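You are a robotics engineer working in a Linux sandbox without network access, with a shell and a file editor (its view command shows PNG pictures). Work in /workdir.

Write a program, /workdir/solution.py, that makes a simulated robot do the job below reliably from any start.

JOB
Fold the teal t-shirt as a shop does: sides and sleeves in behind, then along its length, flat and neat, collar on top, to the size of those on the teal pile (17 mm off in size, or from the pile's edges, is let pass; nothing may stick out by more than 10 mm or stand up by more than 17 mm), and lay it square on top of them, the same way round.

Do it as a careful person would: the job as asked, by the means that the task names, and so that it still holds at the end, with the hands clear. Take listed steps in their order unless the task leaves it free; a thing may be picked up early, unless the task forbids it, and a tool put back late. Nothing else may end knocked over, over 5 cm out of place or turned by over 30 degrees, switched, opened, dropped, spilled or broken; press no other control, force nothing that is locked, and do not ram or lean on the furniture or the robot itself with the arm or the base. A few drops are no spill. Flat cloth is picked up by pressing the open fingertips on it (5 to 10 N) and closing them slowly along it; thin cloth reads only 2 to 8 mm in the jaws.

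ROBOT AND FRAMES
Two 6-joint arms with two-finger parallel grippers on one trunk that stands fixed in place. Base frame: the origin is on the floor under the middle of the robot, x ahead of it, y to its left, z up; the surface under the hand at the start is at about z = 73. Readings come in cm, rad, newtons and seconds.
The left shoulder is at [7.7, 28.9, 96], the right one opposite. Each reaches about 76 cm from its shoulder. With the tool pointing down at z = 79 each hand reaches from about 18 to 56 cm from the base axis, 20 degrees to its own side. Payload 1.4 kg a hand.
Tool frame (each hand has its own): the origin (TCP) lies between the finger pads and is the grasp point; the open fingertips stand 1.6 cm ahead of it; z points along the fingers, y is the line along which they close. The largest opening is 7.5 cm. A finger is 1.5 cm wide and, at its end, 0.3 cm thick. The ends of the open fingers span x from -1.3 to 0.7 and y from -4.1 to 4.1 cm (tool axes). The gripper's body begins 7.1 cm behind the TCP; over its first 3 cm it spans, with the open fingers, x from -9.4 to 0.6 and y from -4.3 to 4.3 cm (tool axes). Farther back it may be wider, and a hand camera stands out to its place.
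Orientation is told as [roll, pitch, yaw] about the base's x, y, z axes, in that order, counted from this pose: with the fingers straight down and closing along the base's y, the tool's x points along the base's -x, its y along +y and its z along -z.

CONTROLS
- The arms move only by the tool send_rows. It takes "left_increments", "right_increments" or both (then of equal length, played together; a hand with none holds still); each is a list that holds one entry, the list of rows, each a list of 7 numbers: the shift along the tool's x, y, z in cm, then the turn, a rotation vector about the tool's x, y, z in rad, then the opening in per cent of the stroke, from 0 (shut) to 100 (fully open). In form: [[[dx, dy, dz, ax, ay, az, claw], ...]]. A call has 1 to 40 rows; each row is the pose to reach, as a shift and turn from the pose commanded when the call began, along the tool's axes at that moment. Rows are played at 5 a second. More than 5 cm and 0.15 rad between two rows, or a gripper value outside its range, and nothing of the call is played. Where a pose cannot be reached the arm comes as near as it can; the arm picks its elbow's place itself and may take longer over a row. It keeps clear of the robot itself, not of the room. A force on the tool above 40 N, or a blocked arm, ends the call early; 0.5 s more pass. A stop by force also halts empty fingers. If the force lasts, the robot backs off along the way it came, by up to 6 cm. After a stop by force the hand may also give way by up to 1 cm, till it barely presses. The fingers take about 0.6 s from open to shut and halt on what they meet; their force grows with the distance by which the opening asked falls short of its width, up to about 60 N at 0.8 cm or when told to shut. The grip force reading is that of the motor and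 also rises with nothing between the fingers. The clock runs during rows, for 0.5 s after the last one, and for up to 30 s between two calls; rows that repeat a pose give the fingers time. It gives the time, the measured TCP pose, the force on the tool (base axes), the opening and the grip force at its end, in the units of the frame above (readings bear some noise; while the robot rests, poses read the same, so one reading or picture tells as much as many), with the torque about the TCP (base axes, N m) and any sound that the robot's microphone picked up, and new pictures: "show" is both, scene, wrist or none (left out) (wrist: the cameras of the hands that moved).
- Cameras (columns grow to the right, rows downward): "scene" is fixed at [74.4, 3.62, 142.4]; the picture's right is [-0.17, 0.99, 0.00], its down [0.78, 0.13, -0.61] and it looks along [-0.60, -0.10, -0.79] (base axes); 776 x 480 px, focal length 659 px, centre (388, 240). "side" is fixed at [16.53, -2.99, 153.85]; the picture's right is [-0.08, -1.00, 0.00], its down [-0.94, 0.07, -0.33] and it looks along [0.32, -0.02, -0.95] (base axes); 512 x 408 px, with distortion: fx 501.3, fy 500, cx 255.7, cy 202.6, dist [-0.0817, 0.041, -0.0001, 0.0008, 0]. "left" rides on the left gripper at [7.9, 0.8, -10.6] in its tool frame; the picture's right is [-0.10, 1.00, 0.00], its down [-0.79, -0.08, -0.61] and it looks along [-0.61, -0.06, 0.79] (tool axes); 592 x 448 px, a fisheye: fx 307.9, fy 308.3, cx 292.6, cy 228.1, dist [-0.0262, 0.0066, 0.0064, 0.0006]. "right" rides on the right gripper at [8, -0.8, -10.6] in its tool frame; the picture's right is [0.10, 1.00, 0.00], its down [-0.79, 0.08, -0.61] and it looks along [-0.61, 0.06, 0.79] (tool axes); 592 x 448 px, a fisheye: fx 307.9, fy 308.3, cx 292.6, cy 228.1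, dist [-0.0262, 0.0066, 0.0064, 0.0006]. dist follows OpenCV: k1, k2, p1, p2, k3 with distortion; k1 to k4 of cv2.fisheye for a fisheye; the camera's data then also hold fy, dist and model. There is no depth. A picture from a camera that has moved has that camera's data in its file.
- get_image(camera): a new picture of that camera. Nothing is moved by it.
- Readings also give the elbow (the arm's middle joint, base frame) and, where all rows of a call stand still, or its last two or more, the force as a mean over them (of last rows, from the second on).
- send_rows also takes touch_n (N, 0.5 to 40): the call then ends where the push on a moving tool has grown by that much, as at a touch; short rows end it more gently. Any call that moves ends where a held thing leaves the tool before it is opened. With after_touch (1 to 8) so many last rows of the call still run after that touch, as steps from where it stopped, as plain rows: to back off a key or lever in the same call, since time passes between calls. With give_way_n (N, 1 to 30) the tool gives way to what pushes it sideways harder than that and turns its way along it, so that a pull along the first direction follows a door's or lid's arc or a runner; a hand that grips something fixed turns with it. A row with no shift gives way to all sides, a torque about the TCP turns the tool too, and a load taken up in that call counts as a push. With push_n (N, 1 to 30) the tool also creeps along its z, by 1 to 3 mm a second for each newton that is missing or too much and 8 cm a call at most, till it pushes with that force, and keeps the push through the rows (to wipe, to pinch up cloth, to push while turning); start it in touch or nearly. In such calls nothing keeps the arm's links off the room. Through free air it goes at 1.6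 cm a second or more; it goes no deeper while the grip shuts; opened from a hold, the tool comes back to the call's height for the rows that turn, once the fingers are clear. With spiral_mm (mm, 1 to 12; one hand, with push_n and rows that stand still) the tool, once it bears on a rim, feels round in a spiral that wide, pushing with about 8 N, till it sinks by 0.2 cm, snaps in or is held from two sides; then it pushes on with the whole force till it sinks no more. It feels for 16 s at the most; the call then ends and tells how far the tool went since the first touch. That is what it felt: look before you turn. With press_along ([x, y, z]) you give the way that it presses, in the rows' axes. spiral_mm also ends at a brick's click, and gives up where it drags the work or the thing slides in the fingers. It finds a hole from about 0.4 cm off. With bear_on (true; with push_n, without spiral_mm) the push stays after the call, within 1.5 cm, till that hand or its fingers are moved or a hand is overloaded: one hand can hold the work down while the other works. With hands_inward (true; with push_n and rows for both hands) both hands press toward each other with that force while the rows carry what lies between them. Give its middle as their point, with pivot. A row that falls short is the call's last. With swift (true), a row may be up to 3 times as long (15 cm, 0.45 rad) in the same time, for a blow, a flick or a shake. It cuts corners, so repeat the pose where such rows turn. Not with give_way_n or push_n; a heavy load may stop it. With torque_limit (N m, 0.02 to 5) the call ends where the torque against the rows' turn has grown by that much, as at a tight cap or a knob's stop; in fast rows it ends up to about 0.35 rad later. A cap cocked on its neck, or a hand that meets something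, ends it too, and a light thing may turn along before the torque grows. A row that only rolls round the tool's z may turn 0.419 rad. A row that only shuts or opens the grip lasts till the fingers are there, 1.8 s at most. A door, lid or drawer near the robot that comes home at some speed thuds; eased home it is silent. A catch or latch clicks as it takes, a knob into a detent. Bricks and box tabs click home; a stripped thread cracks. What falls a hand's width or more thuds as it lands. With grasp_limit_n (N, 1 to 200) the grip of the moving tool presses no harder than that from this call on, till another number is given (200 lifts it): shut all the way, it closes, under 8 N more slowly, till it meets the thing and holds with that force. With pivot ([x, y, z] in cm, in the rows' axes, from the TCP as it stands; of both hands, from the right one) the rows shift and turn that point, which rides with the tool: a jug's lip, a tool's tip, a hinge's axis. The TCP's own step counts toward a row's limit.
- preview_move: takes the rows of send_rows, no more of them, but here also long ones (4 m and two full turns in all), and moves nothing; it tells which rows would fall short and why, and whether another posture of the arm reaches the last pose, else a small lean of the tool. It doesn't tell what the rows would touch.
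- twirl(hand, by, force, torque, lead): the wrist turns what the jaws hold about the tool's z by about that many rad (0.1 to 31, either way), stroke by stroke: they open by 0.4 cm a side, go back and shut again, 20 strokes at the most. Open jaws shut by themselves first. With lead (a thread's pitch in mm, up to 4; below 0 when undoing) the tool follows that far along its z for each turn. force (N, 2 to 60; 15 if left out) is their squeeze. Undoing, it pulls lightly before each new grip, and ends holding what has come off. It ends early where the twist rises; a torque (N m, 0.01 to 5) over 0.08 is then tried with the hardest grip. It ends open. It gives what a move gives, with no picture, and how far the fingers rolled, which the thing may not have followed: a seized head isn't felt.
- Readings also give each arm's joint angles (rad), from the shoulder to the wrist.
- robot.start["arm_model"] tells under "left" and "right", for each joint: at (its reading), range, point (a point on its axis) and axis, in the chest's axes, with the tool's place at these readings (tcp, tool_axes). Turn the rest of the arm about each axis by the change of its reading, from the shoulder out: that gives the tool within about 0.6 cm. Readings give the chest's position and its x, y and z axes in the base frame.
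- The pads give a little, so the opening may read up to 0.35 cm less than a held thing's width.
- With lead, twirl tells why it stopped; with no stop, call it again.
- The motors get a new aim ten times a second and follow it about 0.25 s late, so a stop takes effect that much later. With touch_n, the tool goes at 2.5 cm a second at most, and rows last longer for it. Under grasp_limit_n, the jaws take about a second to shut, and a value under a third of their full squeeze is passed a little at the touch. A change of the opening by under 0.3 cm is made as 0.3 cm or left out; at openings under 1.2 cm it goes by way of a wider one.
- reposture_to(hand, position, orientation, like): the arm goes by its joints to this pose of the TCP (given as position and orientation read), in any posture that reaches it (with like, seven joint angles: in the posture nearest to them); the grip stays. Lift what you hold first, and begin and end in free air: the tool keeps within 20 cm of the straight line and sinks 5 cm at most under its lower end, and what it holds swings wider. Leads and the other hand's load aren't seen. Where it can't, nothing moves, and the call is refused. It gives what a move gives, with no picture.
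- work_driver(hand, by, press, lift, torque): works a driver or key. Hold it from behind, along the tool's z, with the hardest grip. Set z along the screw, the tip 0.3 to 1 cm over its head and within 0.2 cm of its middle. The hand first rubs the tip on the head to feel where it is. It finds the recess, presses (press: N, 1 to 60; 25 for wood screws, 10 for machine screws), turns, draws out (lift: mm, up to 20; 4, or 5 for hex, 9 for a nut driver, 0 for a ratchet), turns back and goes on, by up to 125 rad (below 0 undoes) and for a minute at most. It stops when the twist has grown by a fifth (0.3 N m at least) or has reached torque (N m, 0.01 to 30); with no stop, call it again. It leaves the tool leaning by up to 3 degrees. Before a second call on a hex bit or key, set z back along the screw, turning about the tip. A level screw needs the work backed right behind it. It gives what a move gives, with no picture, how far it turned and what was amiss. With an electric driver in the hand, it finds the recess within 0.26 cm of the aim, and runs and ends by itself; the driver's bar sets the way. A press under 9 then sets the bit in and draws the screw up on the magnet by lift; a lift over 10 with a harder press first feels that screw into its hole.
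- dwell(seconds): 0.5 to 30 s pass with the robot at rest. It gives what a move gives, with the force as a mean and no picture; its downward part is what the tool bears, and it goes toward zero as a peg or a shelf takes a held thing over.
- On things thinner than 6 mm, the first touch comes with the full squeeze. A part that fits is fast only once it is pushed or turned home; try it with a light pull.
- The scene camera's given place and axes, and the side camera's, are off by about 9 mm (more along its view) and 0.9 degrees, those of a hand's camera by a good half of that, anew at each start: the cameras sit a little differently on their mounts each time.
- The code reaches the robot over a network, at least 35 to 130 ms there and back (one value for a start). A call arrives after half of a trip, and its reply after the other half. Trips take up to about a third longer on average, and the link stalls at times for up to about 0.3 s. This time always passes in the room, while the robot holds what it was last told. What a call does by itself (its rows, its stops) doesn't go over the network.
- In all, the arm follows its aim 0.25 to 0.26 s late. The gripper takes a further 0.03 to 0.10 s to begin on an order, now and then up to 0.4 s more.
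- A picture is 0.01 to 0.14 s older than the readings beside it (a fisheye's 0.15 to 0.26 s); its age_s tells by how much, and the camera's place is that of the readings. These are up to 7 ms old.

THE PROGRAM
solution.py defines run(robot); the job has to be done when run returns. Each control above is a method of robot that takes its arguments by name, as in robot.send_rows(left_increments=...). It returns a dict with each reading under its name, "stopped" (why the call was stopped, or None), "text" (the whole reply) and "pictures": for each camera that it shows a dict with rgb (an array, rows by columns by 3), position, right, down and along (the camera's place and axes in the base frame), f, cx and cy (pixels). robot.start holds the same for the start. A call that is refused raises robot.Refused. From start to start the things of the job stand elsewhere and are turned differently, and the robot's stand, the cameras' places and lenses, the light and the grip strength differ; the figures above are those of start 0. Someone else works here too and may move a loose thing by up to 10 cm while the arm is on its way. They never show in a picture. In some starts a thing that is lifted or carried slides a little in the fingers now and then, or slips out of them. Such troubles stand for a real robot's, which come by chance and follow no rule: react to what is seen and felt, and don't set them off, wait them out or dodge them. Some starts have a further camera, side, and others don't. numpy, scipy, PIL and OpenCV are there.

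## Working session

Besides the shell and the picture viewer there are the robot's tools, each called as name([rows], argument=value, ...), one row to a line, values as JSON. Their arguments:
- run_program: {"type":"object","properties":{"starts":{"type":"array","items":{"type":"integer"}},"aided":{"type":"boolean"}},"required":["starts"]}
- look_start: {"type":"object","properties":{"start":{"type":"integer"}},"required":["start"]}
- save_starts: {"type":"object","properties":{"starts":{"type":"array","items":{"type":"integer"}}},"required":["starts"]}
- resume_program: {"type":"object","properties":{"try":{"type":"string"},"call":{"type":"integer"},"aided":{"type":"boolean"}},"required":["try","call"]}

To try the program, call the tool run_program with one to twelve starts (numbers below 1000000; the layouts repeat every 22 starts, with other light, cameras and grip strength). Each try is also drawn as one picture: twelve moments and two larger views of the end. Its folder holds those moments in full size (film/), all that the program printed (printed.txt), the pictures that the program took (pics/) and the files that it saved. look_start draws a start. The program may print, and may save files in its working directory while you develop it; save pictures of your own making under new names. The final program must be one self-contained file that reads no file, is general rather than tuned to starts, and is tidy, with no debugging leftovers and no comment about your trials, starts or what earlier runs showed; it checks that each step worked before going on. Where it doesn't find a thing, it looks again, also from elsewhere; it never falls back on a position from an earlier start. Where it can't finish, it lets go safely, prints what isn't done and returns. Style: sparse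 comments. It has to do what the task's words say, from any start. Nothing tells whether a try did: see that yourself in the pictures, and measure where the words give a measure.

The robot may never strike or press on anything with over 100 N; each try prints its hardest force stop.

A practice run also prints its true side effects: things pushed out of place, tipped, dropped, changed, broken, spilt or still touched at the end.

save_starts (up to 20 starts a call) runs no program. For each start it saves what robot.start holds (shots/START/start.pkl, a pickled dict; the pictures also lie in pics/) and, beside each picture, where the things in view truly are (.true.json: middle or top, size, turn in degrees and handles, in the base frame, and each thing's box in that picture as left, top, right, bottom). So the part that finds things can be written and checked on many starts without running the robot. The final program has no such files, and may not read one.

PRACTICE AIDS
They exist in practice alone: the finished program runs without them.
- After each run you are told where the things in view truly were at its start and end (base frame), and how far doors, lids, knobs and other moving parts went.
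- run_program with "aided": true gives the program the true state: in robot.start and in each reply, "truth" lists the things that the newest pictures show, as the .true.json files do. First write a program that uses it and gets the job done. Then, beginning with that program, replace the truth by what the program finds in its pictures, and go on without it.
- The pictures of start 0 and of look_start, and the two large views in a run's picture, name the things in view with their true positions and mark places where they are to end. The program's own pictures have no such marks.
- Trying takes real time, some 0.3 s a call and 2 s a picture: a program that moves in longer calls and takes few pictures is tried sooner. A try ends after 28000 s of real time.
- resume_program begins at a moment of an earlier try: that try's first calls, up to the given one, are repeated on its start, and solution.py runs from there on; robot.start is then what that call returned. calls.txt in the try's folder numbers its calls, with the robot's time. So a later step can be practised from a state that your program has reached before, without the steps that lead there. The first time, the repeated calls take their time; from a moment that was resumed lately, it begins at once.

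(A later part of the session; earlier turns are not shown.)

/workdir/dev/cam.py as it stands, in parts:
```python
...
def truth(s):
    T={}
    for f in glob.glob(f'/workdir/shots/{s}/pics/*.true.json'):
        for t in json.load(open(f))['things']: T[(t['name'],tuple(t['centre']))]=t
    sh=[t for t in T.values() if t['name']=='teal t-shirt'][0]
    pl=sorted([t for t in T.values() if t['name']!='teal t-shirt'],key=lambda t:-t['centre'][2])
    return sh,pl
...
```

```bash
cd /workdir; ls; ls dev runs; cat dev/lib1.py; echo ------; cat dev/e3.py
```

```text
dev
pics
runs
shots
solution.py
start0
tools_sheet.py
dev:
cam.py
e1.py
e2.py
e3.py
f1.py
f2.py
k1.py
kin.py
lib0.py
lib1.py
m.png
m.py
o.png
o1.py
r1.py
r2.py
r3.py
r4.py
sheet.py
sheet_a.png
sheet_b.png
sheet_c.png
sheet_d.png
t1.py
v1.py
v2.py
v3.py
v4.py
vis0.py

runs:
003_start0
004_start13
004_start15
004_start19
004_start6
005_start101
005_start123
005_start13
005_start145
005_start167
005_start35
005_start57
005_start79
import numpy as np, cv2, time, pickle, os
from scipy.spatial.transform import Rotation as Rot
from scipy.ndimage import map_coordinates
from scipy.optimize import least_squares
np.set_printoptions(precision=2,suppress=True,linewidth=200)
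DOWN=np.diag([-1.,1,-1]); HANDS=('left','right'); UP=np.array([0,0,1.]); TIP=np.array([0.35,0,1.6]); TABLE=73.0
JOINTS=[0,1,3,4,5,6]
FRICTION=np.radians([0.4,1.5,1.0,1.15,0.6,0.9]); SAG=np.radians([0,-0.25,0,0,0,0])
rad=np.radians
def rv(R): return cv2.Rodrigues(np.ascontiguousarray(R))[0].ravel()
def mat(v): return cv2.Rodrigues(np.asarray(v,float))[0]
def rpy(r,p,y): return Rot.from_euler('xyz',[r,p,y]).as_matrix()@DOWN
def rz(a): return mat([0,0,a])
def unit(v): return np.asarray(v,float)/np.linalg.norm(v)
def tool(yaw,lean=(0,0)):
    "lean: horizontal vector toward which the body tips, length in rad"
    return mat([-lean[1],lean[0],0])@rz(yaw)@DOWN
def log(*a):
    with open('log.txt','a') as f: print(*a,file=f)
def project(c,P):
    P=np.asarray(P,float)-np.asarray(c['position'])
    x,y,z=P@np.asarray(c['right']),P@np.asarray(c['down']),P@np.asarray(c['along'])
    fy=c.get('fy',c['f'])
    if c.get('model')=='fisheye':
        r=np.hypot(x,y)+1e-9; t=np.minimum(np.arctan2(r,z),1.5); k=c['dist']; t2=t*t
        d=t*(1+t2*(k[0]+t2*(k[1]+t2*(k[2]+t2*k[3]))))/r
        a,b=x*d,y*d
    else:
        a,b=x/z,y/z
        if 'dist' in c:
            k1,k2,p1,p2,k3=c['dist']; r2=a*a+b*b; d=1+r2*(k1+r2*(k2+r2*k3))
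            a,b=a*d+2*p1*a*b+p2*(r2+2*a*a),b*d+p1*(r2+2*b*b)+2*p2*a*b
    return np.stack([c['cx']+c['f']*a,c['cy']+fy*b],-1)
def moved(c,d):
    R=mat(d[3:6]); e=dict(c); e['position']=np.asarray(c['position'])+d[:3]
    for k in('right','down','along'): e[k]=R@np.asarray(c[k])
    return e
def classes(rgb):
    im=cv2.GaussianBlur(rgb.astype(np.float32),(0,0),0.8)+3
    a=np.log(im[...,1]/im[...,0]); b=np.log(im[...,2]/im[...,1]); g=im[...,1]
    green=(a-b>0.1)&(b<-0.06)&(b>-0.45)&(a>-0.15)&(a<0.25)&(g>35)
    a0,b0=np.median(a[green]),np.median(b[green])
    a-=a0; b-=b0
    teal=(a>0.19)&(b>0.03)&(g>18)
    table=(abs(a)<0.1)&(abs(b)<0.085)&(g>22)
    return a,teal,table
def outline(half,step=1.0):
    P=np.array(half+[(u,-v) for u,v in half[::-1] if v>0]); pts=[];tan=[]
    for a,b in zip(P,np.roll(P,-1,0)):
        L=np.linalg.norm(b-a); n=max(1,int(round(L/step)))
        for k in range(n): pts.append(a+(b-a)*(k+.5)/n); tan.append((b-a)/L)
    tan=np.array(tan)
    return np.array(pts),np.c_[-tan[:,1],tan[:,0]]
def edges(c,cl,P,N,reach):
    a,teal,table=cl
    q=project(c,P); t=project(c,P+0.1*np.cross(N,[0,0,1]))-q; n=np.c_[t[:,1],-t[:,0]]; n/=np.linalg.norm(n,axis=1)[:,None]+1e-9
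    n*=np.sign(((project(c,P+0.1*N)-q)*n).sum(1))[:,None]
    s=np.arange(-reach-4,reach+4.01,1.); X=q[:,None]+s[None,:,None]*n[:,None]
    smp=lambda im,o: map_coordinates(im,[X[...,1],X[...,0]],order=o,cval=0)
    A,T,B=smp(a,1),smp(teal.astype(np.uint8),0)>0,smp(table.astype(np.uint8),0)>0
    ok=T[:,4:-4]&~T[:,5:-3]&T[:,2:-6]&T[:,1:-7]&B[:,8:]&B[:,7:-1]
    cost=np.where(ok,abs(s[4:-4]),1e9); k=cost.argmin(1)+4; good=cost.min(1)<1e9; i=np.arange(len(q))
    hi=(A[i,k-3]+A[i,k-2])/2; lo=(A[i,k+4]+A[i,k+3])/2
    w=np.clip((np.stack([A[i,k+j] for j in range(-1,3)],1)-lo[:,None])/(hi-lo+1e-6)[:,None],0,1)
    off=s[k]-1.5+w.sum(1)
    return good,q+off[:,None]*n,n
HALF=[(0,0),(0,16.65),(26.4,16.62),(24.55,20.3),(34.15,26.1),(37.6,20.3),(40,15.9),(41.1,13.4),(43.65,6.9),(45,5.3),(43.75,2.8),(43.4,0)]
def wedge(sg):
    # finger seen from its camera, apex at (30,14)
    m=np.zeros((64*4,60*4),np.uint8)
    P=np.array([(-2,1.5),(0,0),(2.5,0.5),(6.5,16),(8,50),(-33,50),(-26,38)],float)*[sg,1]+[30,14]
    cv2.fillPoly(m,[((P+.5)*4-.5).round().astype(np.int32)],255)
    return cv2.GaussianBlur(cv2.resize(m,(60,64),interpolation=cv2.INTER_AREA).astype(np.float32),(0,0),0.8)[4:44,8:52]
def tips(c,p,R,w=7.5):
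    g=-np.log(c['rgb'][...,1].astype(np.float32)+8); out=[]
    for sg in (1,-1):
        q=project(c,p+R@[0.7,-sg*(w/2+0.17),1.6]).round().astype(int); r=26
        win=g[q[1]-10-r:q[1]+30+r,q[0]-22-r:q[0]+22+r]
        M=cv2.matchTemplate(win,wedge(sg),cv2.TM_CCOEFF_NORMED); y,x=np.unravel_index(M[1:-1,1:-1].argmax(),(2*r-1,2*r-1)); y+=1;x+=1
        sub=lambda a,b,c:(a-c)/(2*(a-2*b+c)-1e-9)
        out.append((q[0]+x-r+sub(*M[y,x-1:x+2]),q[1]+y-r+sub(*M[y-1:y+2,x]),M[y,x]))
    return np.array(out)
def mount(c,p,R,w=7.5):
    t=tips(c,p,R,w); P=p+np.array([[0.7,-w/2-0.17,1.6],[0.7,w/2+0.17,1.6]])@R.T
    f=lambda d: np.r_[(project(moved(c,np.r_[R@d[:3],R@d[3:]]),P)-t[:,:2]).ravel()/0.7,d[:3]/0.3,d[3:]/0.005]
    s=least_squares(f,np.zeros(6)); return s.x,t,s.cost
class Arm:
    def __init__(s,name,start):
        m=start['arm_model'][name]; chest=np.array([0,0,96.])
        s.name=name; s.at=np.array(m['at'])[JOINTS]; s.rng=np.array(m['range'])[JOINTS]
        s.pt=np.array(m['point'])[JOINTS]+chest; s.ax=np.array([unit(a) for a in np.array(m['axis'])[JOINTS]])
        s.R=mat(rv(np.array(m['tool_axes']).T@DOWN))@DOWN; s.p=np.array(m['tcp'])+chest+s.R@TIP
        s.q=s.at.copy(); s.cmd=s.at.copy(); s.open=100.; s.twist=np.zeros(6); s.shift=np.zeros(3); s.mount=np.zeros(6)
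        s.base=s.pt[0].copy()
    def fk(s,q,full=False):
        R=np.eye(3); t=np.zeros(3); pts=[]; axs=[]
        for i in range(6):
            pts.append(R@s.pt[i]+t); axs.append(R@s.ax[i])
            Q=mat(s.ax[i]*(q[i]-s.at[i])); t=t+R@(s.pt[i]-Q@s.pt[i]); R=R@Q
        if full: return R@s.p+t,R@s.R,np.array(pts),np.array(axs)
        return R@s.p+t,R@s.R
    def true(s,q=None):
        q=s.q if q is None else q
        return s.fk(q)[0]+s.shift,s.fk(q+s.twist)[1]
    def ik(s,p,R,q=None,true=True):
        q=(s.q if q is None else q).copy()
        for it in range(60):
            a,A,pts,axs=s.fk(q,True); J=np.vstack([np.cross(axs,a-pts).T,8*axs.T])
            if true: a,A=a+s.shift,s.fk(q+s.twist)[1]
            e=np.r_[p-a,8*rv(R@A.T)]
            if np.linalg.norm(e)<0.005: break
            d=J.T@np.linalg.solve(J@J.T+0.3*np.eye(6),e); d*=min(1,0.3/np.abs(d).max())
            q=np.clip(q+d,s.rng[:,0]+0.03,np.minimum(s.rng[:,1]-0.03,9)); q[2]=max(q[2],0.4)
        return q,np.linalg.norm(e)
    def fix(s,q,p,R):
        a,A,pts,axs=s.fk(q,True); s.shift=p-a; tw=np.zeros(6)
        for _ in range(4):
            _,A,_,axs=s.fk(q+tw,True); tw[3:]+=np.linalg.solve(axs[3:].T,rv(R@A.T))
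        s.twist=tw
class Bot:
    def __init__(s,robot):
        s.r=robot; s.arm={h:Arm(h,robot.start) for h in HANDS}; s.n=0; s.t0=time.time(); s.take(robot.start)
        for h,A in s.arm.items():
            c=robot.start['pictures'][h]; p,R=A.fk(A.q); A.mount=mount(c,p-R@TIP,R)[0]; A.goal=(*A.true(),100.)
    def take(s,r):
        s.last=r
        for h,A in s.arm.items():
            p,R=np.array(r[h+'_position']),rpy(*r[h+'_orientation'])
            A.q=np.array(r[h+'_joint angles'])[JOINTS]; A.width=r[h+'_width']
    def cam(s,h,r=None):
        A=s.arm[h]; c=(r or s.last)['pictures'][h]; p0,R0=A.fk(A.q); p,R=A.true()
        c=moved(c,np.r_[R0@A.mount[:3],R0@A.mount[3:]]); D=R@R0.T
        return moved(c,np.r_[p+D@(c['position']-p0)-c['position'],rv(D)])
    def play(s,paths,tag='',ff=1.0,**kw):
        n=max(len(p) for p in paths.values()); Q={}
        for h,P in paths.items():
            A=s.arm[h]; P=list(P)+[P[-1]]*(n-len(P)); q=A.q.copy(); f=np.clip(A.cmd-A.q-SAG,-1.3*FRICTION,1.3*FRICTION); Q[h]=[]; worst=0
            for p,R,o in P:
                q1,e=A.ik(p,R,q); d=q1-q; worst=max(worst,e)
                aim=np.sign(d)*np.maximum(FRICTION,f*np.sign(d)); f=f+(aim-f)*(1-np.exp(-abs(d)/rad(0.25))); q=q1
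                Q[h].append((np.clip(q+SAG+ff*f,A.rng[:,0],A.rng[:,1]),o))
            A.goal=P[-1]
            if worst>0.1: log('   !! reach',h,round(worst,2))
            full=[]; q0,o0=A.cmd,A.open
            Q[h]=[(q,o,*A.fk(q)) for q,o in Q[h]]
        for i in range(0,n,40):
            a={}
            for h in paths:
                A=s.arm[h]; p0,R0=A.fk(A.cmd); p0=p0-R0@TIP
                a[h+'_increments']=[[[float(x) for x in (*(R0.T@(p-R@TIP-p0)),*rv(R0.T@R),o)] for q,o,p,R in Q[h][i:i+40]]]
            k=dict(kw)
            if i+40<n: k.pop('show',None)
            r=s.r.send_rows(swift=True,**a,**k) if s.swift(a) else s.r.send_rows(**a,**k)
            s.n+=1; s.take(r)
            for h in paths:
                A=s.arm[h]; A.cmd,A.open=Q[h][min(n,i+40)-1][:2]
                if r['stopped']: A.cmd=A.q.copy()
            s.note(tag,paths)
            if r['stopped']: break
        return r
    def swift(s,a):
        for rows in a.values():
            rows=np.vstack([np.zeros(7),rows[0]])
            if np.linalg.norm(np.diff(rows[:,:3],axis=0),axis=1).max()>4.95: return True
            if max(np.linalg.norm(rv(mat(x[3:6]).T@mat(y[3:6]))) for x,y in zip(rows,rows[1:]))>0.148: return True
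        return False
    def note(s,tag,hs):
        r=s.last
        log(f"#{s.n} {tag} t={r['t']:.1f} real={time.time()-s.t0:.0f} {r['stopped'] or ''}")
        for h in hs:
            A=s.arm[h]; p,R=A.true()
            log('   ',h[0],p,'err',p-A.goal[0],np.degrees(rv(R@A.goal[1].T)).round(1),'F',r[h+'_contact_force'],'w',r[h+'_width'],'g',r[h+'_grip_force'])
        if r.get('pictures'):
            for t in r.get('truth') or []:
                if t['name']=='teal t-shirt': log('    T',t.get('own_corners'),t.get('neck'),'top',t.get('top_z'))
            pickle.dump(dict(r=dict(r),arms={h:dict(A.__dict__) for h,A in s.arm.items()},tag=tag),open(f'c{s.n:03d}.pkl','wb'))
    def line(s,h,way,step=3.,turn=0.11):
        A=s.arm[h]; p0,R0,o0=A.goal; out=[]
        for p,R,o in way:
            p=p0 if p is None else np.array(p,float); R=R0 if R is None else R; o=o0 if o is None else o
            d=rv(R0.T@R); n=int(max(1,np.ceil(max(np.linalg.norm(p-p0)/step,np.linalg.norm(d)/turn,abs(o-o0)/25))))
            out+=[(p0+(p-p0)*k/n,R0@mat(d*k/n),o0+(o-o0)*k/n) for k in range(1,n+1)]
            p0,R0,o0=p,R,o
        return out
    def go(s,ways,step=3.,tag='',hold=0,**kw):
        P={h:s.line(h,w,step) for h,w in ways.items()}
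        return s.play({h:p+[p[-1]]*hold for h,p in P.items()},tag,**kw)
    def locate(s,h,P,N,reaches=(30,15,8,4,3)):
        c=s.cam(h); cl=classes(c['rgb']); d=np.zeros(6); A=s.arm[h]; tip,R=A.true(); lever=c['position']-tip
        cam=lambda d: moved(c,np.r_[d[:3]+mat(d[3:])@lever-lever,d[3:]])
        sig=np.r_[[0.8]*3,[0.05]*3]
        for reach in reaches:
            g,e,n=edges(cam(d),cl,P,N,reach)
            f=lambda d: np.r_[((project(cam(d),P[g])-e[g])*n[g]).sum(1)/(reach/6+0.3),d/sig]
            d=least_squares(f,d,loss='cauchy').x
        rr=((e-project(cam(d),P))*n).sum(1)[g]
        log('    fix',h,d[:3],np.degrees(d[3:]).round(1),g.sum(),np.sqrt(np.mean(rr**2)).round(2))
        A.fix(A.q,tip+d[:3],mat(d[3:])@R)
def shirt_frame(T):
    t=[t for t in T if t['name']=='teal t-shirt'][0]; oc=np.array(t['own_corners'])
    o=(oc[0]+oc[1])/2; o[2]=TABLE; v=oc[1]-oc[0]; v[2]=0; v=unit(v); u=np.array([v[1],-v[0],0])
    return o,u,v
def pct(w): return w/7.5*100
def variant(n): return int(os.getcwd().split('start')[-1].split('_')[0])//22%n
------
def run(robot):
    b=Bot(robot); o,u,v=shirt_frame(robot.start['truth']); yaw=np.arctan2(u[1],u[0])
    S=lambda a,c,z: o+a*u+c*v+z*UP
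    pts,nrm=outline(HALF); P=o+pts[:,:1]*u+pts[:,1:]*v+0.4*UP; N=nrm[:,:1]*u+nrm[:,1:]*v
    for h in HANDS: b.locate(h,P,N,(40,30,15,8,4,3))
    k=variant(8)
    # turn, opening, middle inside of the edge, lean outward, slide, u
    turn,w,inside,lean,slide,u0=[(0,3,0.9,5,0,2.5),(0,2,0.5,7,0,2.5),(1,3,0.8,0,0,3),(1,2,0.8,0,0,2.5),(0,2.5,-0.2,40,2.5,2.5),(0,4,-0.3,5,0,2.5),(0,2.2,1.6,0,0,2.5),(0,2.5,-0.2,25,2.2,2.5)][k]
    log('variant',k,turn,w,inside,lean,slide)
    SG={'left':1,'right':-1}; R={h:tool(yaw-SG[h]*turn*np.pi/2,SG[h]*v*rad(lean)) for h in HANDS}
    z0=0.3 if lean<10 else (w/2+0.2)*np.sin(rad(lean)); v0=16.65-inside
    at=lambda h,c,z: S(u0,SG[h]*c,z)
    b.go({h:[(at(h,v0,9),R[h],pct(w)),(at(h,v0,z0+3),None,None)] for h in HANDS},step=4,tag='above',hold=1,show='wrist')
    for h in HANDS: b.locate(h,P,N)
    b.go({h:[(at(h,v0,z0+1),None,None)] for h in HANDS},step=1,tag='near',show='wrist')
    for h in HANDS: b.locate(h,P,N)
    press=1.5 if not slide else 0.4
    b.go({h:[(at(h,v0,z0),None,None),(at(h,v0,z0-press),None,None)] for h in HANDS},step=0.8,tag='press',show='wrist')
    if slide:
        v0-=slide
        b.go({h:[(at(h,v0,z0-press),None,None)] for h in HANDS},step=0.5,tag='slide',show='wrist')
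    n=int(w/0.45)
    P2={}
    for h in HANDS:
        p,Rr,op=b.arm[h].goal
        P2[h]=[(p+(R[h][:,1]*np.sign(-R[h][2,1])*w/2*i/n if slide else 0)-UP*0.03*i,Rr,op*(1-i/n)) for i in range(1,n+1)]; P2[h]+=[P2[h][-1]]
    b.play(P2,'close',show='wrist')
    b.go({h:[(at(h,v0,1),None,None),(at(h,14.5,4),None,None),(at(h,9.45,6.5),tool(yaw-SG[h]*turn*np.pi/2),None)] for h in HANDS},step=1.5,tag='lift',show='both')
    b.go({h:[(at(h,6,5),None,None),(at(h,4.6,2.2),None,None)] for h in HANDS},step=1.5,tag='over',show='wrist')
    b.go({h:[(None,None,pct(2.5))] for h in HANDS},tag='open',show='wrist')
    b.go({h:[(at(h,4.6,12),None,None)] for h in HANDS},step=4,tag='up',show='both')
```

View /workdir/start0/pics/000_scene.png

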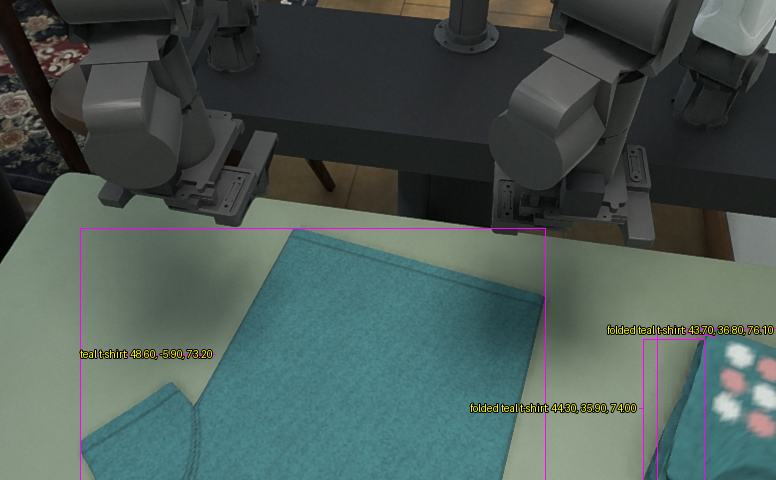

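```bash
cd /workdir; cat dev/e1.py | head -60; cat runs/003_start0/printed.txt | head -60; cat runs/005_start35/log.txt; cat runs/005_start57/log.txt; ls runs/005_start35 runs/005_start35/pics
```

```text
def run(robot):
    print(os.getcwd(), os.listdir('.'), os.path.exists('/workdir/dev/lib0.py'))
    b=Bot(robot); S,yaw=shirt_frame(robot.start['truth'])
    h='left'
    r=b.go({h:[(S(4,12,78),aim(yaw),100)],'right':[([30,-35,95],aim(0),100)]},tag='above',show='both'); print(r['text'])
    r=b.go({h:[(S(4,12,72),None,100)]},step=0.5,tag='touch',touch_n=4,show='both'); print(r['text'])
    r=b.grip([h],0,12,push_n=7,show='both'); print(r['text'])
    b.sync(h)
    r=b.go({h:[(S(4,12,82),None,0)]},step=1.5,tag='lift',show='both'); print(r['text'])
    r=b.go({h:[(S(4,5,79),None,0),(S(4,2,76),None,0)]},step=1.5,tag='over',show='both'); print(r['text'])
    r=b.grip([h],40,3,show='both')
    r=b.go({h:[(S(4,2,90),None,40)]},step=2,tag='up',show='both'); print(r['text'])
/workdir/runs/003_start0 ['.link', 'solution.py', 'printed.txt', 'pics'] True
#1 above t=2.1 real=5 stop=None
    left [31.78  8.75 78.8 ] err [ 0.26 -0.23  0.8 ] [-1.3  0.2  1.5] F [0.6, 0.2, 2.9] w 7.5 g 0.1
    right [ 30.51 -34.96  94.76] err [ 0.51  0.04 -0.24] [ 0.5 -0.  -0.6] F [8.4, -0.3, 1.4] w 7.5 g 0.2
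    TRUTH {'centre': [48.6, -5.9, 73.2], 'corners': [[28.3, 14.2, 73.2], [23.1, -18.7, 73.2], [56.0, -32.6, 73.3], [63.9, 17.2, 73.3]], 'top_z': 73.8, 'own_corners': [[23.1, -18.7, 73.2], [28.3, 14.2, 73.2], [63.9, 17.2, 73.3], [56.0, -32.6, 73.3]], 'lies_open': 1.0, 'neck': [68.6, -9.1, 73.2]}
t: 2.1
left_position: [31.78, 8.75, 78.8]
left_orientation: [-0.023, 0.0, -0.131]
left_contact_force: [0.6, 0.2, 2.9]
left_torque: [-0.03, 0.15, 0.09]
left_width: 7.5
left_grip_force: 0.1
left_joint angles: [0.618, 0.592, 0.0, 1.859, 0.681, 1.55, 0.487]
left_elbow: [19.6, 20.3, 117.9]
right_position: [30.51, -34.96, 94.76]
right_orientation: [0.009, 0.0, -0.01]
right_contact_force: [8.4, -0.3, 1.4]
right_torque: [0.06, -0.09, -0.08]
right_width: 7.5
right_grip_force: 0.2
right_joint angles: [-0.176, 0.091, 0.0, 1.861, 1.192, 1.562, -0.164]
right_elbow: [10.29, -30.8, 122.3]
left joints allow a turn about the tool's z of: [2.618, -1.571]
right joints allow a turn about the tool's z of: [2.269, -1.92]
chest position: [0.0, 0.02, 96.01]
chest axes: [[1.0, 0.0, 0.0], [0.0, 1.0, 0.0], [0.0, 0.0, 1.0]]
#2 touch t=4.8 real=15 stop=stopped in row 11 (left hand): the force on the tool changed by as much as was asked; the commanded pose now lies on the row's line, as far along as the tool got
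    left [31.88  8.57 75.05] err [ 0.36 -0.41  3.05] [-1.4  0.3  1.2] F [0.1, 0.8, 1.2] w 7.49 g 0.1
    TRUTH {'centre': [48.6, -5.9, 73.2], 'corners': [[28.3, 14.2, 73.3], [23.1, -18.7, 73.2], [56.0, -32.6, 73.3], [63.9, 17.2, 73.3]], 'top_z': 73.7, 'own_corners': [[23.1, -18.7, 73.2], [28.3, 14.2, 73.3], [63.9, 17.2, 73.3], [56.0, -32.6, 73.3]], 'lies_open': 1.0, 'neck': [68.6, -9.1, 73.2]}
t: 4.8
left_position: [31.88, 8.57, 75.05]
left_orientation: [-0.024, 0.001, -0.135]
left_contact_force: [0.1, 0.8, 1.2]
left_torque: [-0.14, -0.09, 0.0]
left_width: 7.49
left_grip_force: 0.1
left_joint angles: [0.62, 0.689, 0.0, 1.878, 0.564, 1.548, 0.485]
left_elbow: [21.29, 19.11, 116.41]
right_position: [30.53, -34.92, 94.73]
right_orientation: [0.01, -0.002, -0.007]
right_contact_force: [-0.2, -0.9, 0.3]
right_torque: [0.0, -0.02, 0.0]
right_width: 7.5
right_grip_force: 0.1
right_joint angles: [-0.175, 0.091, 0.0, 1.862, 1.189, 1.56, -0.168]
right_elbow: [10.29, -30.8, 122.3]
left joints allow a turn about the tool's z of: [2.618, -1.571]
chest position: [0.0, 0.02, 96.01]
chest axes: [[1.0, 0.0, 0.0], [0.0, 1.0, 0.0], [0.0, 0.0, 1.0]]
stopped in row 11 (left hand): the force on the tool changed by as much as was asked; the commanded pose now lies on the row's line, as far along as the tool got
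#3 grip t=14.0 real=118 stop=None
    left [32.02  8.05 74.83] err [ 0.14 -0.52 -0.22] [-1.3 -0.1  0.1] F [-5.6, 4.5, 10.0] w 0.59 g 8.3
    TRUTH {'centre': [47.9, -4.6, 73.3], 'corners': [[29.3, 11.5, 74.3], [21.7, -14.9, 73.2], [52.2, -31.8, 73.2], [70.6, -3.9, 73.2]], 'top_z': 75.9, 'own_corners': [[21.7, -14.9, 73.2], [29.3, 11.5, 74.3], [63.6, 17.4, 73.2], [53.4, -31.3, 73.2]], 'lies_open': 0.99, 'neck': [67.8, -8.9, 73.2]}
t: 14.0
left_position: [32.02, 8.05, 74.83]
left_orientation: [-0.047, -0.003, -0.134]
left_contact_force: [-5.6, 4.5, 10.0]
left_mean force: [-4.08, 3.1, 10.1]
left_torque: [-0.03, -0.05, 0.01]
left_width: 0.59
    fix left [-0.17  0.73  0.57] [ 0.7  2.5 -1.7] 128 0.58
    fix right [ 0.05 -0.76  0.63] [-1.7  1.   3. ] 140 0.41
variant 1 0 2 0.5 7 0
#1 above t=2.3 real=8 
    l [23.41 14.58 76.12] err [-0.64  0.4  -0.18] [ 0.9  1.  -0. ] F [1.3, 0.8, 4.0] w 1.99 g 0.2
    r [ 27.34 -18.31  76.02] err [-0.58 -0.43 -0.28] [-0.7  0.4  0.1] F [-1.7, 1.2, 3.5] w 1.99 g 0.0
    T [[25.5, -18.7, 73.2], [21.5, 14.4, 73.2], [54.9, 27.0, 73.3], [60.9, -23.1, 73.3]] [66.6, 3.0, 73.2] top 73.8
    fix left [-0.76  0.81  0.62] [1.8 1.6 0.4] 91 0.41
    fix right [-0.39  0.08  0.54] [-0.8  0.2 -0.2] 97 0.41
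#2 near t=3.3 real=17 
    l [23.23 14.92 76.11] err [-0.81  0.74  1.81] [1.7 1.5 0.3] F [0.6, 0.9, 3.6] w 1.99 g 0.1
    r [ 27.34 -18.22  75.13] err [-0.58 -0.34  0.83] [-0.9  0.8 -0.3] F [-5.9, -0.1, 3.0] w 1.99 g 0.0
    T [[25.5, -18.7, 73.2], [21.5, 14.4, 73.2], [54.9, 27.0, 73.3], [60.9, -23.1, 73.3]] [66.6, 3.0, 73.2] top 73.8
    fix left [ 0.35 -0.16 -0.01] [-0.1 -0.9  0.1] 89 0.42
    fix right [-0.24 -0.02  0.59] [0.  0.2 0.2] 94 0.42
#3 press t=4.2 real=36 
    l [23.69 14.66 76.07] err [-0.36  0.47  4.27] [1.3 0.3 0.4] F [1.0, -1.1, 4.4] w 1.99 g 0.0
    r [ 28.49 -17.69  74.85] err [0.57 0.19 3.05] [ 0.1 -0.5  0.1] F [-6.8, -0.9, 5.3] w 1.99 g 0.3
    T [[25.6, -18.7, 73.2], [21.5, 14.4, 73.2], [54.9, 27.0, 73.3], [60.9, -23.1, 73.3]] [66.6, 3.0, 73.2] top 73.8
#4 close t=5.9 real=190 
    l [23.63 14.69 76.04] err [-0.41  0.51  4.36] [1.3 0.4 0.4] F [0.0, 1.2, 4.1] w 0.0 g 46.3
    r [ 28.62 -17.49  74.87] err [0.7  0.4  3.19] [ 1.  -0.5 -0.1] F [-1.0, 1.2, 7.0] w 0.17 g 59.7
    T [[26.4, -18.6, 73.5], [21.5, 14.3, 73.2], [54.9, 27.0, 73.3], [60.9, -23.1, 73.2]] [66.6, 3.0, 73.2] top 73.9
#5 lift t=8.4 real=478 
    l [25.03  7.09 83.93] err [ 0.18 -0.45  4.43] [-0.2 -0.1  1.1] F [-4.5, 5.6, 0.1] w 0.0 g 45.7
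    r [ 28.39 -10.51  82.92] err [1.28 0.72 3.42] [ 1.3 -2.   0.4] F [-6.4, -5.5, -0.1] w 0.17 g 60.2
    T [[25.9, -11.6, 81.1], [21.5, 14.1, 73.2], [54.9, 27.0, 73.3], [59.0, -22.6, 73.2]] [66.6, 2.9, 73.2] top 81.5
#6 over t=9.7 real=678 stopped in row 3 (left hand): the arm was blocked (arm near the other arm); the commanded pose is now the measured one
    l [24.44  6.92 82.6 ] err [-0.99  4.2   7.4 ] [1.8 1.4 0.7] F [4.2, -7.7, -2.1] w 0.0 g 45.6
    r [ 27.77 -10.02  81.74] err [ 1.24 -3.61  6.54] [ 0.1 -0.2 -0.2] F [3.4, 5.3, -2.8] w 0.17 g 60.2
    T [[25.2, -11.0, 79.9], [21.5, 14.1, 73.2], [54.9, 26.9, 73.2], [57.8, -22.2, 73.2]] [66.5, 2.8, 73.2] top 80.3
#7 open t=10.6 real=723 
    l [24.76  6.09 81.17] err [-0.67  3.37  5.97] [1.1 0.9 0.3] F [-1.3, 3.6, 2.8] w 1.3 g 0.2
    r [27.82 -8.58 80.21] err [ 1.29 -2.16  5.01] [ 0.9 -1.2  0.4] F [-0.1, -0.6, 2.4] w 1.26 g 0.1
    T [[25.1, -10.3, 75.6], [21.5, 14.1, 73.2], [54.9, 26.9, 73.2], [57.8, -22.2, 73.2]] [66.5, 2.8, 73.2] top 76.9
#8 up t=11.5 real=750 
    l [25.02  5.83 81.15] err [-0.41  3.11 -3.85] [0.6 0.4 0.4] F [0.3, 1.1, 2.5] w 2.5 g 0.1
    r [27.54 -8.57 81.19] err [ 1.01 -2.15 -3.81] [ 0.3 -0.5  0.3] F [1.1, -0.6, -4.9] w 2.46 g 0.0
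    T [[25.1, -10.3, 75.6], [21.5, 14.1, 73.2], [54.9, 26.9, 73.2], [57.8, -22.2, 73.2]] [66.5, 2.8, 73.2] top 77.0
    fix left [-0.18  0.79  0.42] [ 1.4  2.3 -1.5] 143 0.43
    fix right [ 0.12 -0.57  0.36] [-1.4  2.   2.8] 153 0.52
variant 2 1 3 0.8 0 0
#1 above t=4.5 real=16 
    l [24.31 14.21 76.14] err [-0.26  0.27 -0.16] [ 0.7  0.3 -0.5] F [0.9, 0.7, 4.9] w 3.0 g 0.0
    r [ 27.74 -17.87  75.97] err [-0.64 -0.34 -0.33] [-0.5  0.8 -0.1] F [0.5, -1.4, 3.3] w 3.0 g 0.1
    T [[25.5, -18.7, 73.2], [21.5, 14.4, 73.2], [54.9, 27.0, 73.3], [60.9, -23.1, 73.3]] [66.6, 3.0, 73.2] top 73.8
    fix left [1.15 1.06 0.93] [ 1.4  0.6 -0.3] 68 0.41
    fix right [ 0.55 -0.71  0.97] [-1.9  0.5  0.1] 68 0.46
#2 near t=5.7 real=50 
    l [23.89 14.82 74.55] err [-0.69  0.87  0.25] [ 1.9  1.3 -0.3] F [0.4, 1.6, 11.2] w 3.0 g 0.0
    r [ 27.73 -18.22  74.41] err [-0.65 -0.69  0.11] [-1.6  1.3 -0. ] F [0.5, -1.7, 9.5] w 3.0 g 0.0
    T [[25.5, -18.7, 73.1], [21.5, 14.3, 73.1], [54.9, 27.0, 73.3], [60.9, -23.1, 73.3]] [66.6, 3.0, 73.2] top 73.8
    fix left [0.01 0.28 0.17] [ 0.1  0.2 -0.4] 58 0.42
    fix right [ 0.32  0.11 -0.06] [ 0.5 -0.8  0.3] 41 0.55
#3 press t=7.7 real=357 stopped in row 4 (left hand): the force on the tool passed its limit at 40 N (the readings are from after the stop); the commanded pose is now the measured one
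    l [23.96 15.17 74.76] err [-0.61  1.22  2.96] [3.3 1.3 0.1] F [-0.2, -0.1, 8.0] w 3.0 g 0.1
    r [ 28.09 -18.28  74.34] err [-0.29 -0.75  2.54] [-2.2  0.3  0.2] F [-1.3, 0.7, 7.2] w 3.0 g 0.1
    T [[25.6, -18.7, 73.1], [21.6, 14.3, 73.1], [54.9, 27.0, 73.2], [60.9, -23.1, 73.2]] [66.6, 3.0, 73.2] top 73.7
#4 close t=8.9 real=678 stopped in row 2 (left hand): the force on the tool passed its limit at 43 N (the readings are from after the stop); the commanded pose is now the measured one
    l [23.95 15.27 74.75] err [-0.63  1.33  3.13] [3.7 1.6 0.1] F [-1.6, 0.6, 7.9] w 1.94 g 1.6
    r [ 28.21 -18.34  74.35] err [-0.17 -0.81  2.73] [-2.7  0.3  0.2] F [-2.2, -0.8, 6.3] w 1.92 g 0.5
    T [[26.2, -18.7, 73.1], [22.1, 14.4, 73.1], [54.4, 26.9, 73.2], [60.5, -23.2, 73.2]] [66.2, 3.0, 73.2] top 74.0
#5 lift t=11.0 real=891 
    l [25.06 11.12 77.39] err [-0.29  3.53 -2.11] [-0.3 -0.5  0.2] F [-2.8, 5.9, 1.1] w 0.22 g 22.4
    r [ 28.32 -14.87  77.28] err [ 0.71 -3.7  -2.22] [ 0.2 -0.6  0.1] F [0.6, -2.6, -3.1] w 0.26 g 59.7
    T [[27.2, -15.3, 75.1], [23.7, 9.9, 74.8], [53.6, 26.8, 73.2], [59.6, -23.3, 73.3]] [65.4, 2.8, 73.2] top 77.1
#6 over t=11.8 real=917 stopped in row 1 (left hand): the arm was blocked (arm near the other arm); the commanded pose is now the measured one
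    l [25.03 11.21 77.42] err [-0.89  8.44  2.22] [-0.1 -0.5  0.4] F [0.1, 0.8, 0.7] w 0.22 g 23.1
    r [ 28.26 -15.03  77.22] err [ 1.23 -8.68  2.02] [-0.1 -0.4 -0.2] F [-0.2, -0.3, 0.0] w 0.26 g 59.8
    T [[27.1, -15.3, 75.1], [23.6, 10.0, 74.9], [53.6, 26.8, 73.2], [59.6, -23.3, 73.3]] [65.4, 2.8, 73.2] top 77.1
#7 open t=12.5 real=934 stopped in row 1 (left hand): the arm was blocked (arm near the other arm); the commanded pose is now the measured one
    l [25.06 11.24 77.43] err [-0.86  8.46  2.23] [-0.1 -0.6  0.4] F [-0.2, 0.3, 0.2] w 1.22 g 0.0
    r [ 28.26 -15.03  77.22] err [ 1.23 -8.68  2.02] [-0.1 -0.4 -0.2] F [0.0, 0.6, 0.2] w 1.25 g 0.1
    T [[25.1, -17.3, 73.2], [22.7, 9.6, 75.1], [53.6, 26.8, 73.2], [59.6, -23.3, 73.2]] [65.4, 2.8, 73.2] top 76.3
#8 up t=13.2 real=946 stopped in row 1 (left hand): the arm was blocked (arm near the other arm); the commanded pose is now the measured one
    l [25.06 11.24 77.43] err [-0.86  8.46 -7.57] [-0.1 -0.6  0.4] F [-0.1, 0.8, -0.2] w 2.52 g 0.1
    r [ 28.26 -15.03  77.22] err [ 1.23 -8.68 -7.78] [-0.1 -0.4 -0.2] F [-0.5, 0.3, -0.7] w 2.47 g 0.1
    T [[25.1, -17.3, 73.2], [21.3, 13.1, 73.3], [53.6, 26.8, 73.2], [59.6, -23.3, 73.2]] [65.4, 2.8, 73.2] top 75.0
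runs/005_start35:
c001.pkl
c002.pkl
c003.pkl
c004.pkl
c005.pkl
c006.pkl
c007.pkl
c008.pkl
calls.txt
film
film.png
log.txt
pics
printed.txt
solution.py

runs/005_start35/pics:
000_left.json
000_left.png
000_right.json
000_right.png
000_scene.json
000_scene.png
000_side.json
000_side.png
001_left.json
001_left.png
001_right.json
001_right.png
002_left.json
002_left.png
002_right.json
002_right.png
003_left.json
003_left.png
003_right.json
003_right.png
004_left.json
004_left.png
004_right.json
004_right.png
006_left.json
006_left.png
006_right.json
006_right.png
006_scene.json
006_scene.png
007_left.json
007_left.png
007_right.json
007_right.png
008_left.json
008_left.png
008_right.json
008_right.png
009_left.json
009_left.png
009_right.json
009_right.png
009_scene.json
009_scene.png
```

```bash
cd /workdir; grep -A2 '^#' runs/003_start0/printed.txt | cut -c1-200 | tail -22; cat runs/003_start0/calls.txt | cut -c1-300; grep -h '^#' runs/005_start{13,79,101,123,145,167}/log.txt | cut -c1-70; python3 - <<'E'
import sys; sys.path.insert(0,'dev')
from cam import *
import numpy as np
for s in range(22):
    T=truth(s)
    try:
        t=[t for t in T if t['name']=='teal t-shirt'][0]
    except Exception as e: print(s,T); break
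    oc=np.array(t['own_corners']); o=(oc[0]+oc[1])/2; v=oc[1]-oc[0]
    p=[t for t in T if 'folded' in t['name']]
    print(s,o[:2].round(1),round(np.degrees(np.arctan2(-v[0],v[1])),1),[ {k:v for k,v in q.items() if k not in('name','box')} for q in p][:1])
E
```

```text
#2 touch t=4.8 real=15 stop=stopped in row 11 (left hand): the force on the tool changed by as much as was asked; the commanded pose now lies on the row's line, as far along as the tool got
    left [31.88  8.57 75.05] err [ 0.36 -0.41  3.05] [-1.4  0.3  1.2] F [0.1, 0.8, 1.2] w 7.49 g 0.1
    TRUTH {'centre': [48.6, -5.9, 73.2], 'corners': [[28.3, 14.2, 73.3], [23.1, -18.7, 73.2], [56.0, -32.6, 73.3], [63.9, 17.2, 73.3]], 'top_z': 73.7, 'own_corners': [[23.1, -18.7, 73.2], [28.3, 14.2,
--
#3 grip t=14.0 real=118 stop=None
    left [32.02  8.05 74.83] err [ 0.14 -0.52 -0.22] [-1.3 -0.1  0.1] F [-5.6, 4.5, 10.0] w 0.59 g 8.3
    TRUTH {'centre': [47.9, -4.6, 73.3], 'corners': [[29.3, 11.5, 74.3], [21.7, -14.9, 73.2], [52.2, -31.8, 73.2], [70.6, -3.9, 73.2]], 'top_z': 75.9, 'own_corners': [[21.7, -14.9, 73.2], [29.3, 11.5,
--
#4 lift t=15.8 real=132 stop=None
    left [31.22  8.87 79.27] err [-0.3  -0.11 -2.73] [0.8 1.  0.1] F [1.6, -2.5, -3.8] w 0.57 g 7.1
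    TRUTH {'centre': [46.7, -3.6, 73.8], 'corners': [[28.5, 11.8, 78.6], [20.6, -13.4, 73.2], [51.0, -30.7, 73.3], [69.5, -2.9, 73.2]], 'top_z': 79.8, 'own_corners': [[20.6, -13.4, 73.2], [28.2, 11.3,
--
#5 over t=18.4 real=148 stop=None
    left [29.66  0.22 75.38] err [-0.3   1.12 -0.62] [ 1.2  0.7 -0.9] F [-5.0, 8.0, 6.5] w 0.59 g 8.4
    TRUTH {'centre': [46.1, -4.9, 73.4], 'corners': [[56.7, 17.5, 73.3], [20.7, -13.6, 73.2], [51.1, -30.6, 73.3], [69.1, -2.5, 73.2]], 'top_z': 76.2, 'own_corners': [[20.7, -13.6, 73.2], [27.0, 3.5, 
--
#6 grip t=19.9 real=162 stop=None
    left [29.71 -0.16 75.38] err [-0.25  0.74 -0.62] [ 0.9  0.3 -0.8] F [-4.6, 6.9, 5.2] w 2.98 g 0.2
    TRUTH {'centre': [46.1, -4.8, 73.4], 'corners': [[56.7, 17.5, 73.3], [20.6, -13.6, 73.2], [51.1, -30.6, 73.3], [69.1, -2.5, 73.2]], 'top_z': 75.7, 'own_corners': [[20.6, -13.6, 73.2], [27.0, 4.1, 
#7 up t=22.1 real=174 stop=None
    left [29.65 -0.5  86.41] err [-0.31  0.4  -3.59] [ 2.1  1.5 -0.8] F [1.6, 0.0, -3.6] w 2.98 g 0.1
    TRUTH {'centre': [46.1, -4.8, 73.5], 'corners': [[56.7, 17.5, 73.3], [20.6, -13.6, 73.2], [51.1, -30.6, 73.3], [69.1, -2.5, 73.2]], 'top_z': 76.0, 'own_corners': [[20.6, -13.6, 73.2], [26.7, 4.6, 
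1 2.1 s send_rows
2 4.8 s send_rows
3 14.0 s send_rows
4 15.8 s send_rows
5 18.4 s send_rows
6 19.9 s send_rows
7 22.1 s send_rows
#1 above t=2.3 real=9 
#2 near t=3.2 real=16 
#3 press t=4.0 real=28 
#1 above t=4.5 real=15 
#2 near t=5.6 real=48 
#3 press t=7.5 real=261 stopped in row 4 (left hand): the force on the
#4 close t=8.7 real=478 stopped in row 3 (left hand): the force on the
#5 lift t=11.2 real=839 stopped in row 6 (right hand): the held thing 
#6 over t=12.1 real=862 
#7 open t=13.2 real=885 
#8 up t=14.4 real=906 
#1 above t=2.6 real=15 
#2 near t=3.5 real=24 
#3 press t=4.5 real=33 
#4 slide t=5.3 real=40 
#5 close t=6.4 real=65 
#6 lift t=9.5 real=91 
#7 over t=11.0 real=100 
#8 open t=12.1 real=107 
#9 up t=12.9 real=114 
#1 above t=2.3 real=8 
#2 near t=3.1 real=15 
#3 press t=4.0 real=37 
#4 close t=6.7 real=275 
#5 lift t=9.1 real=343 
#6 over t=10.1 real=352 
#7 open t=11.1 real=360 
#8 up t=12.3 real=368 
#1 above t=2.4 real=12 
#2 near t=3.4 real=35 
#3 press t=4.4 real=79 
#4 close t=6.1 real=196 
#5 lift t=8.6 real=235 
#6 over t=9.7 real=241 
#7 open t=11.0 real=248 
#8 up t=12.3 real=256 
#1 above t=2.3 real=8 
#2 near t=3.2 real=16 
#3 press t=4.1 real=22 
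#4 slide t=4.9 real=28 
#5 close t=6.0 real=47 
#6 lift t=8.5 real=81 
#7 over t=9.7 real=91 
#8 open t=11.1 real=98 
#9 up t=11.9 real=107 
0 ({'name': 'teal t-shirt', 'centre': [48.6, -5.9, 73.2], 'corners': [[28.3, 14.2, 73.2], [23.1, -18.7, 73.2], [56.0, -32.6, 73.3], [63.9, 17.2, 73.3]], 'top_z': 73.8, 'own_corners': [[23.1, -18.7, 73.2], [28.3, 14.2, 73.2], [63.9, 17.2, 73.3], [56.0, -32.6, 73.3]], 'lies_open': 1.0, 'neck': [68.6, -9.1, 73.2], 'box': [25, 39, 341, 325]}, [{'name': 'folded teal t-shirt', 'centre': [43.7, 36.8, 76.1], 'size': [18.9, 22.9, 2.1], 'yaw': -108.0, 'tilt': 0, 'foot_top_z': [75.1, 77.2], 'box': [403, 92, 561, 264]}, {'name': 'folded teal t-shirt', 'centre': [44.3, 35.9, 74.0], 'size': [18.9, 22.9, 2.1], 'yaw': -111.0, 'tilt': 0, 'foot_top_z': [72.8, 75.2], 'box': [394, 89, 495, 257]}])
```

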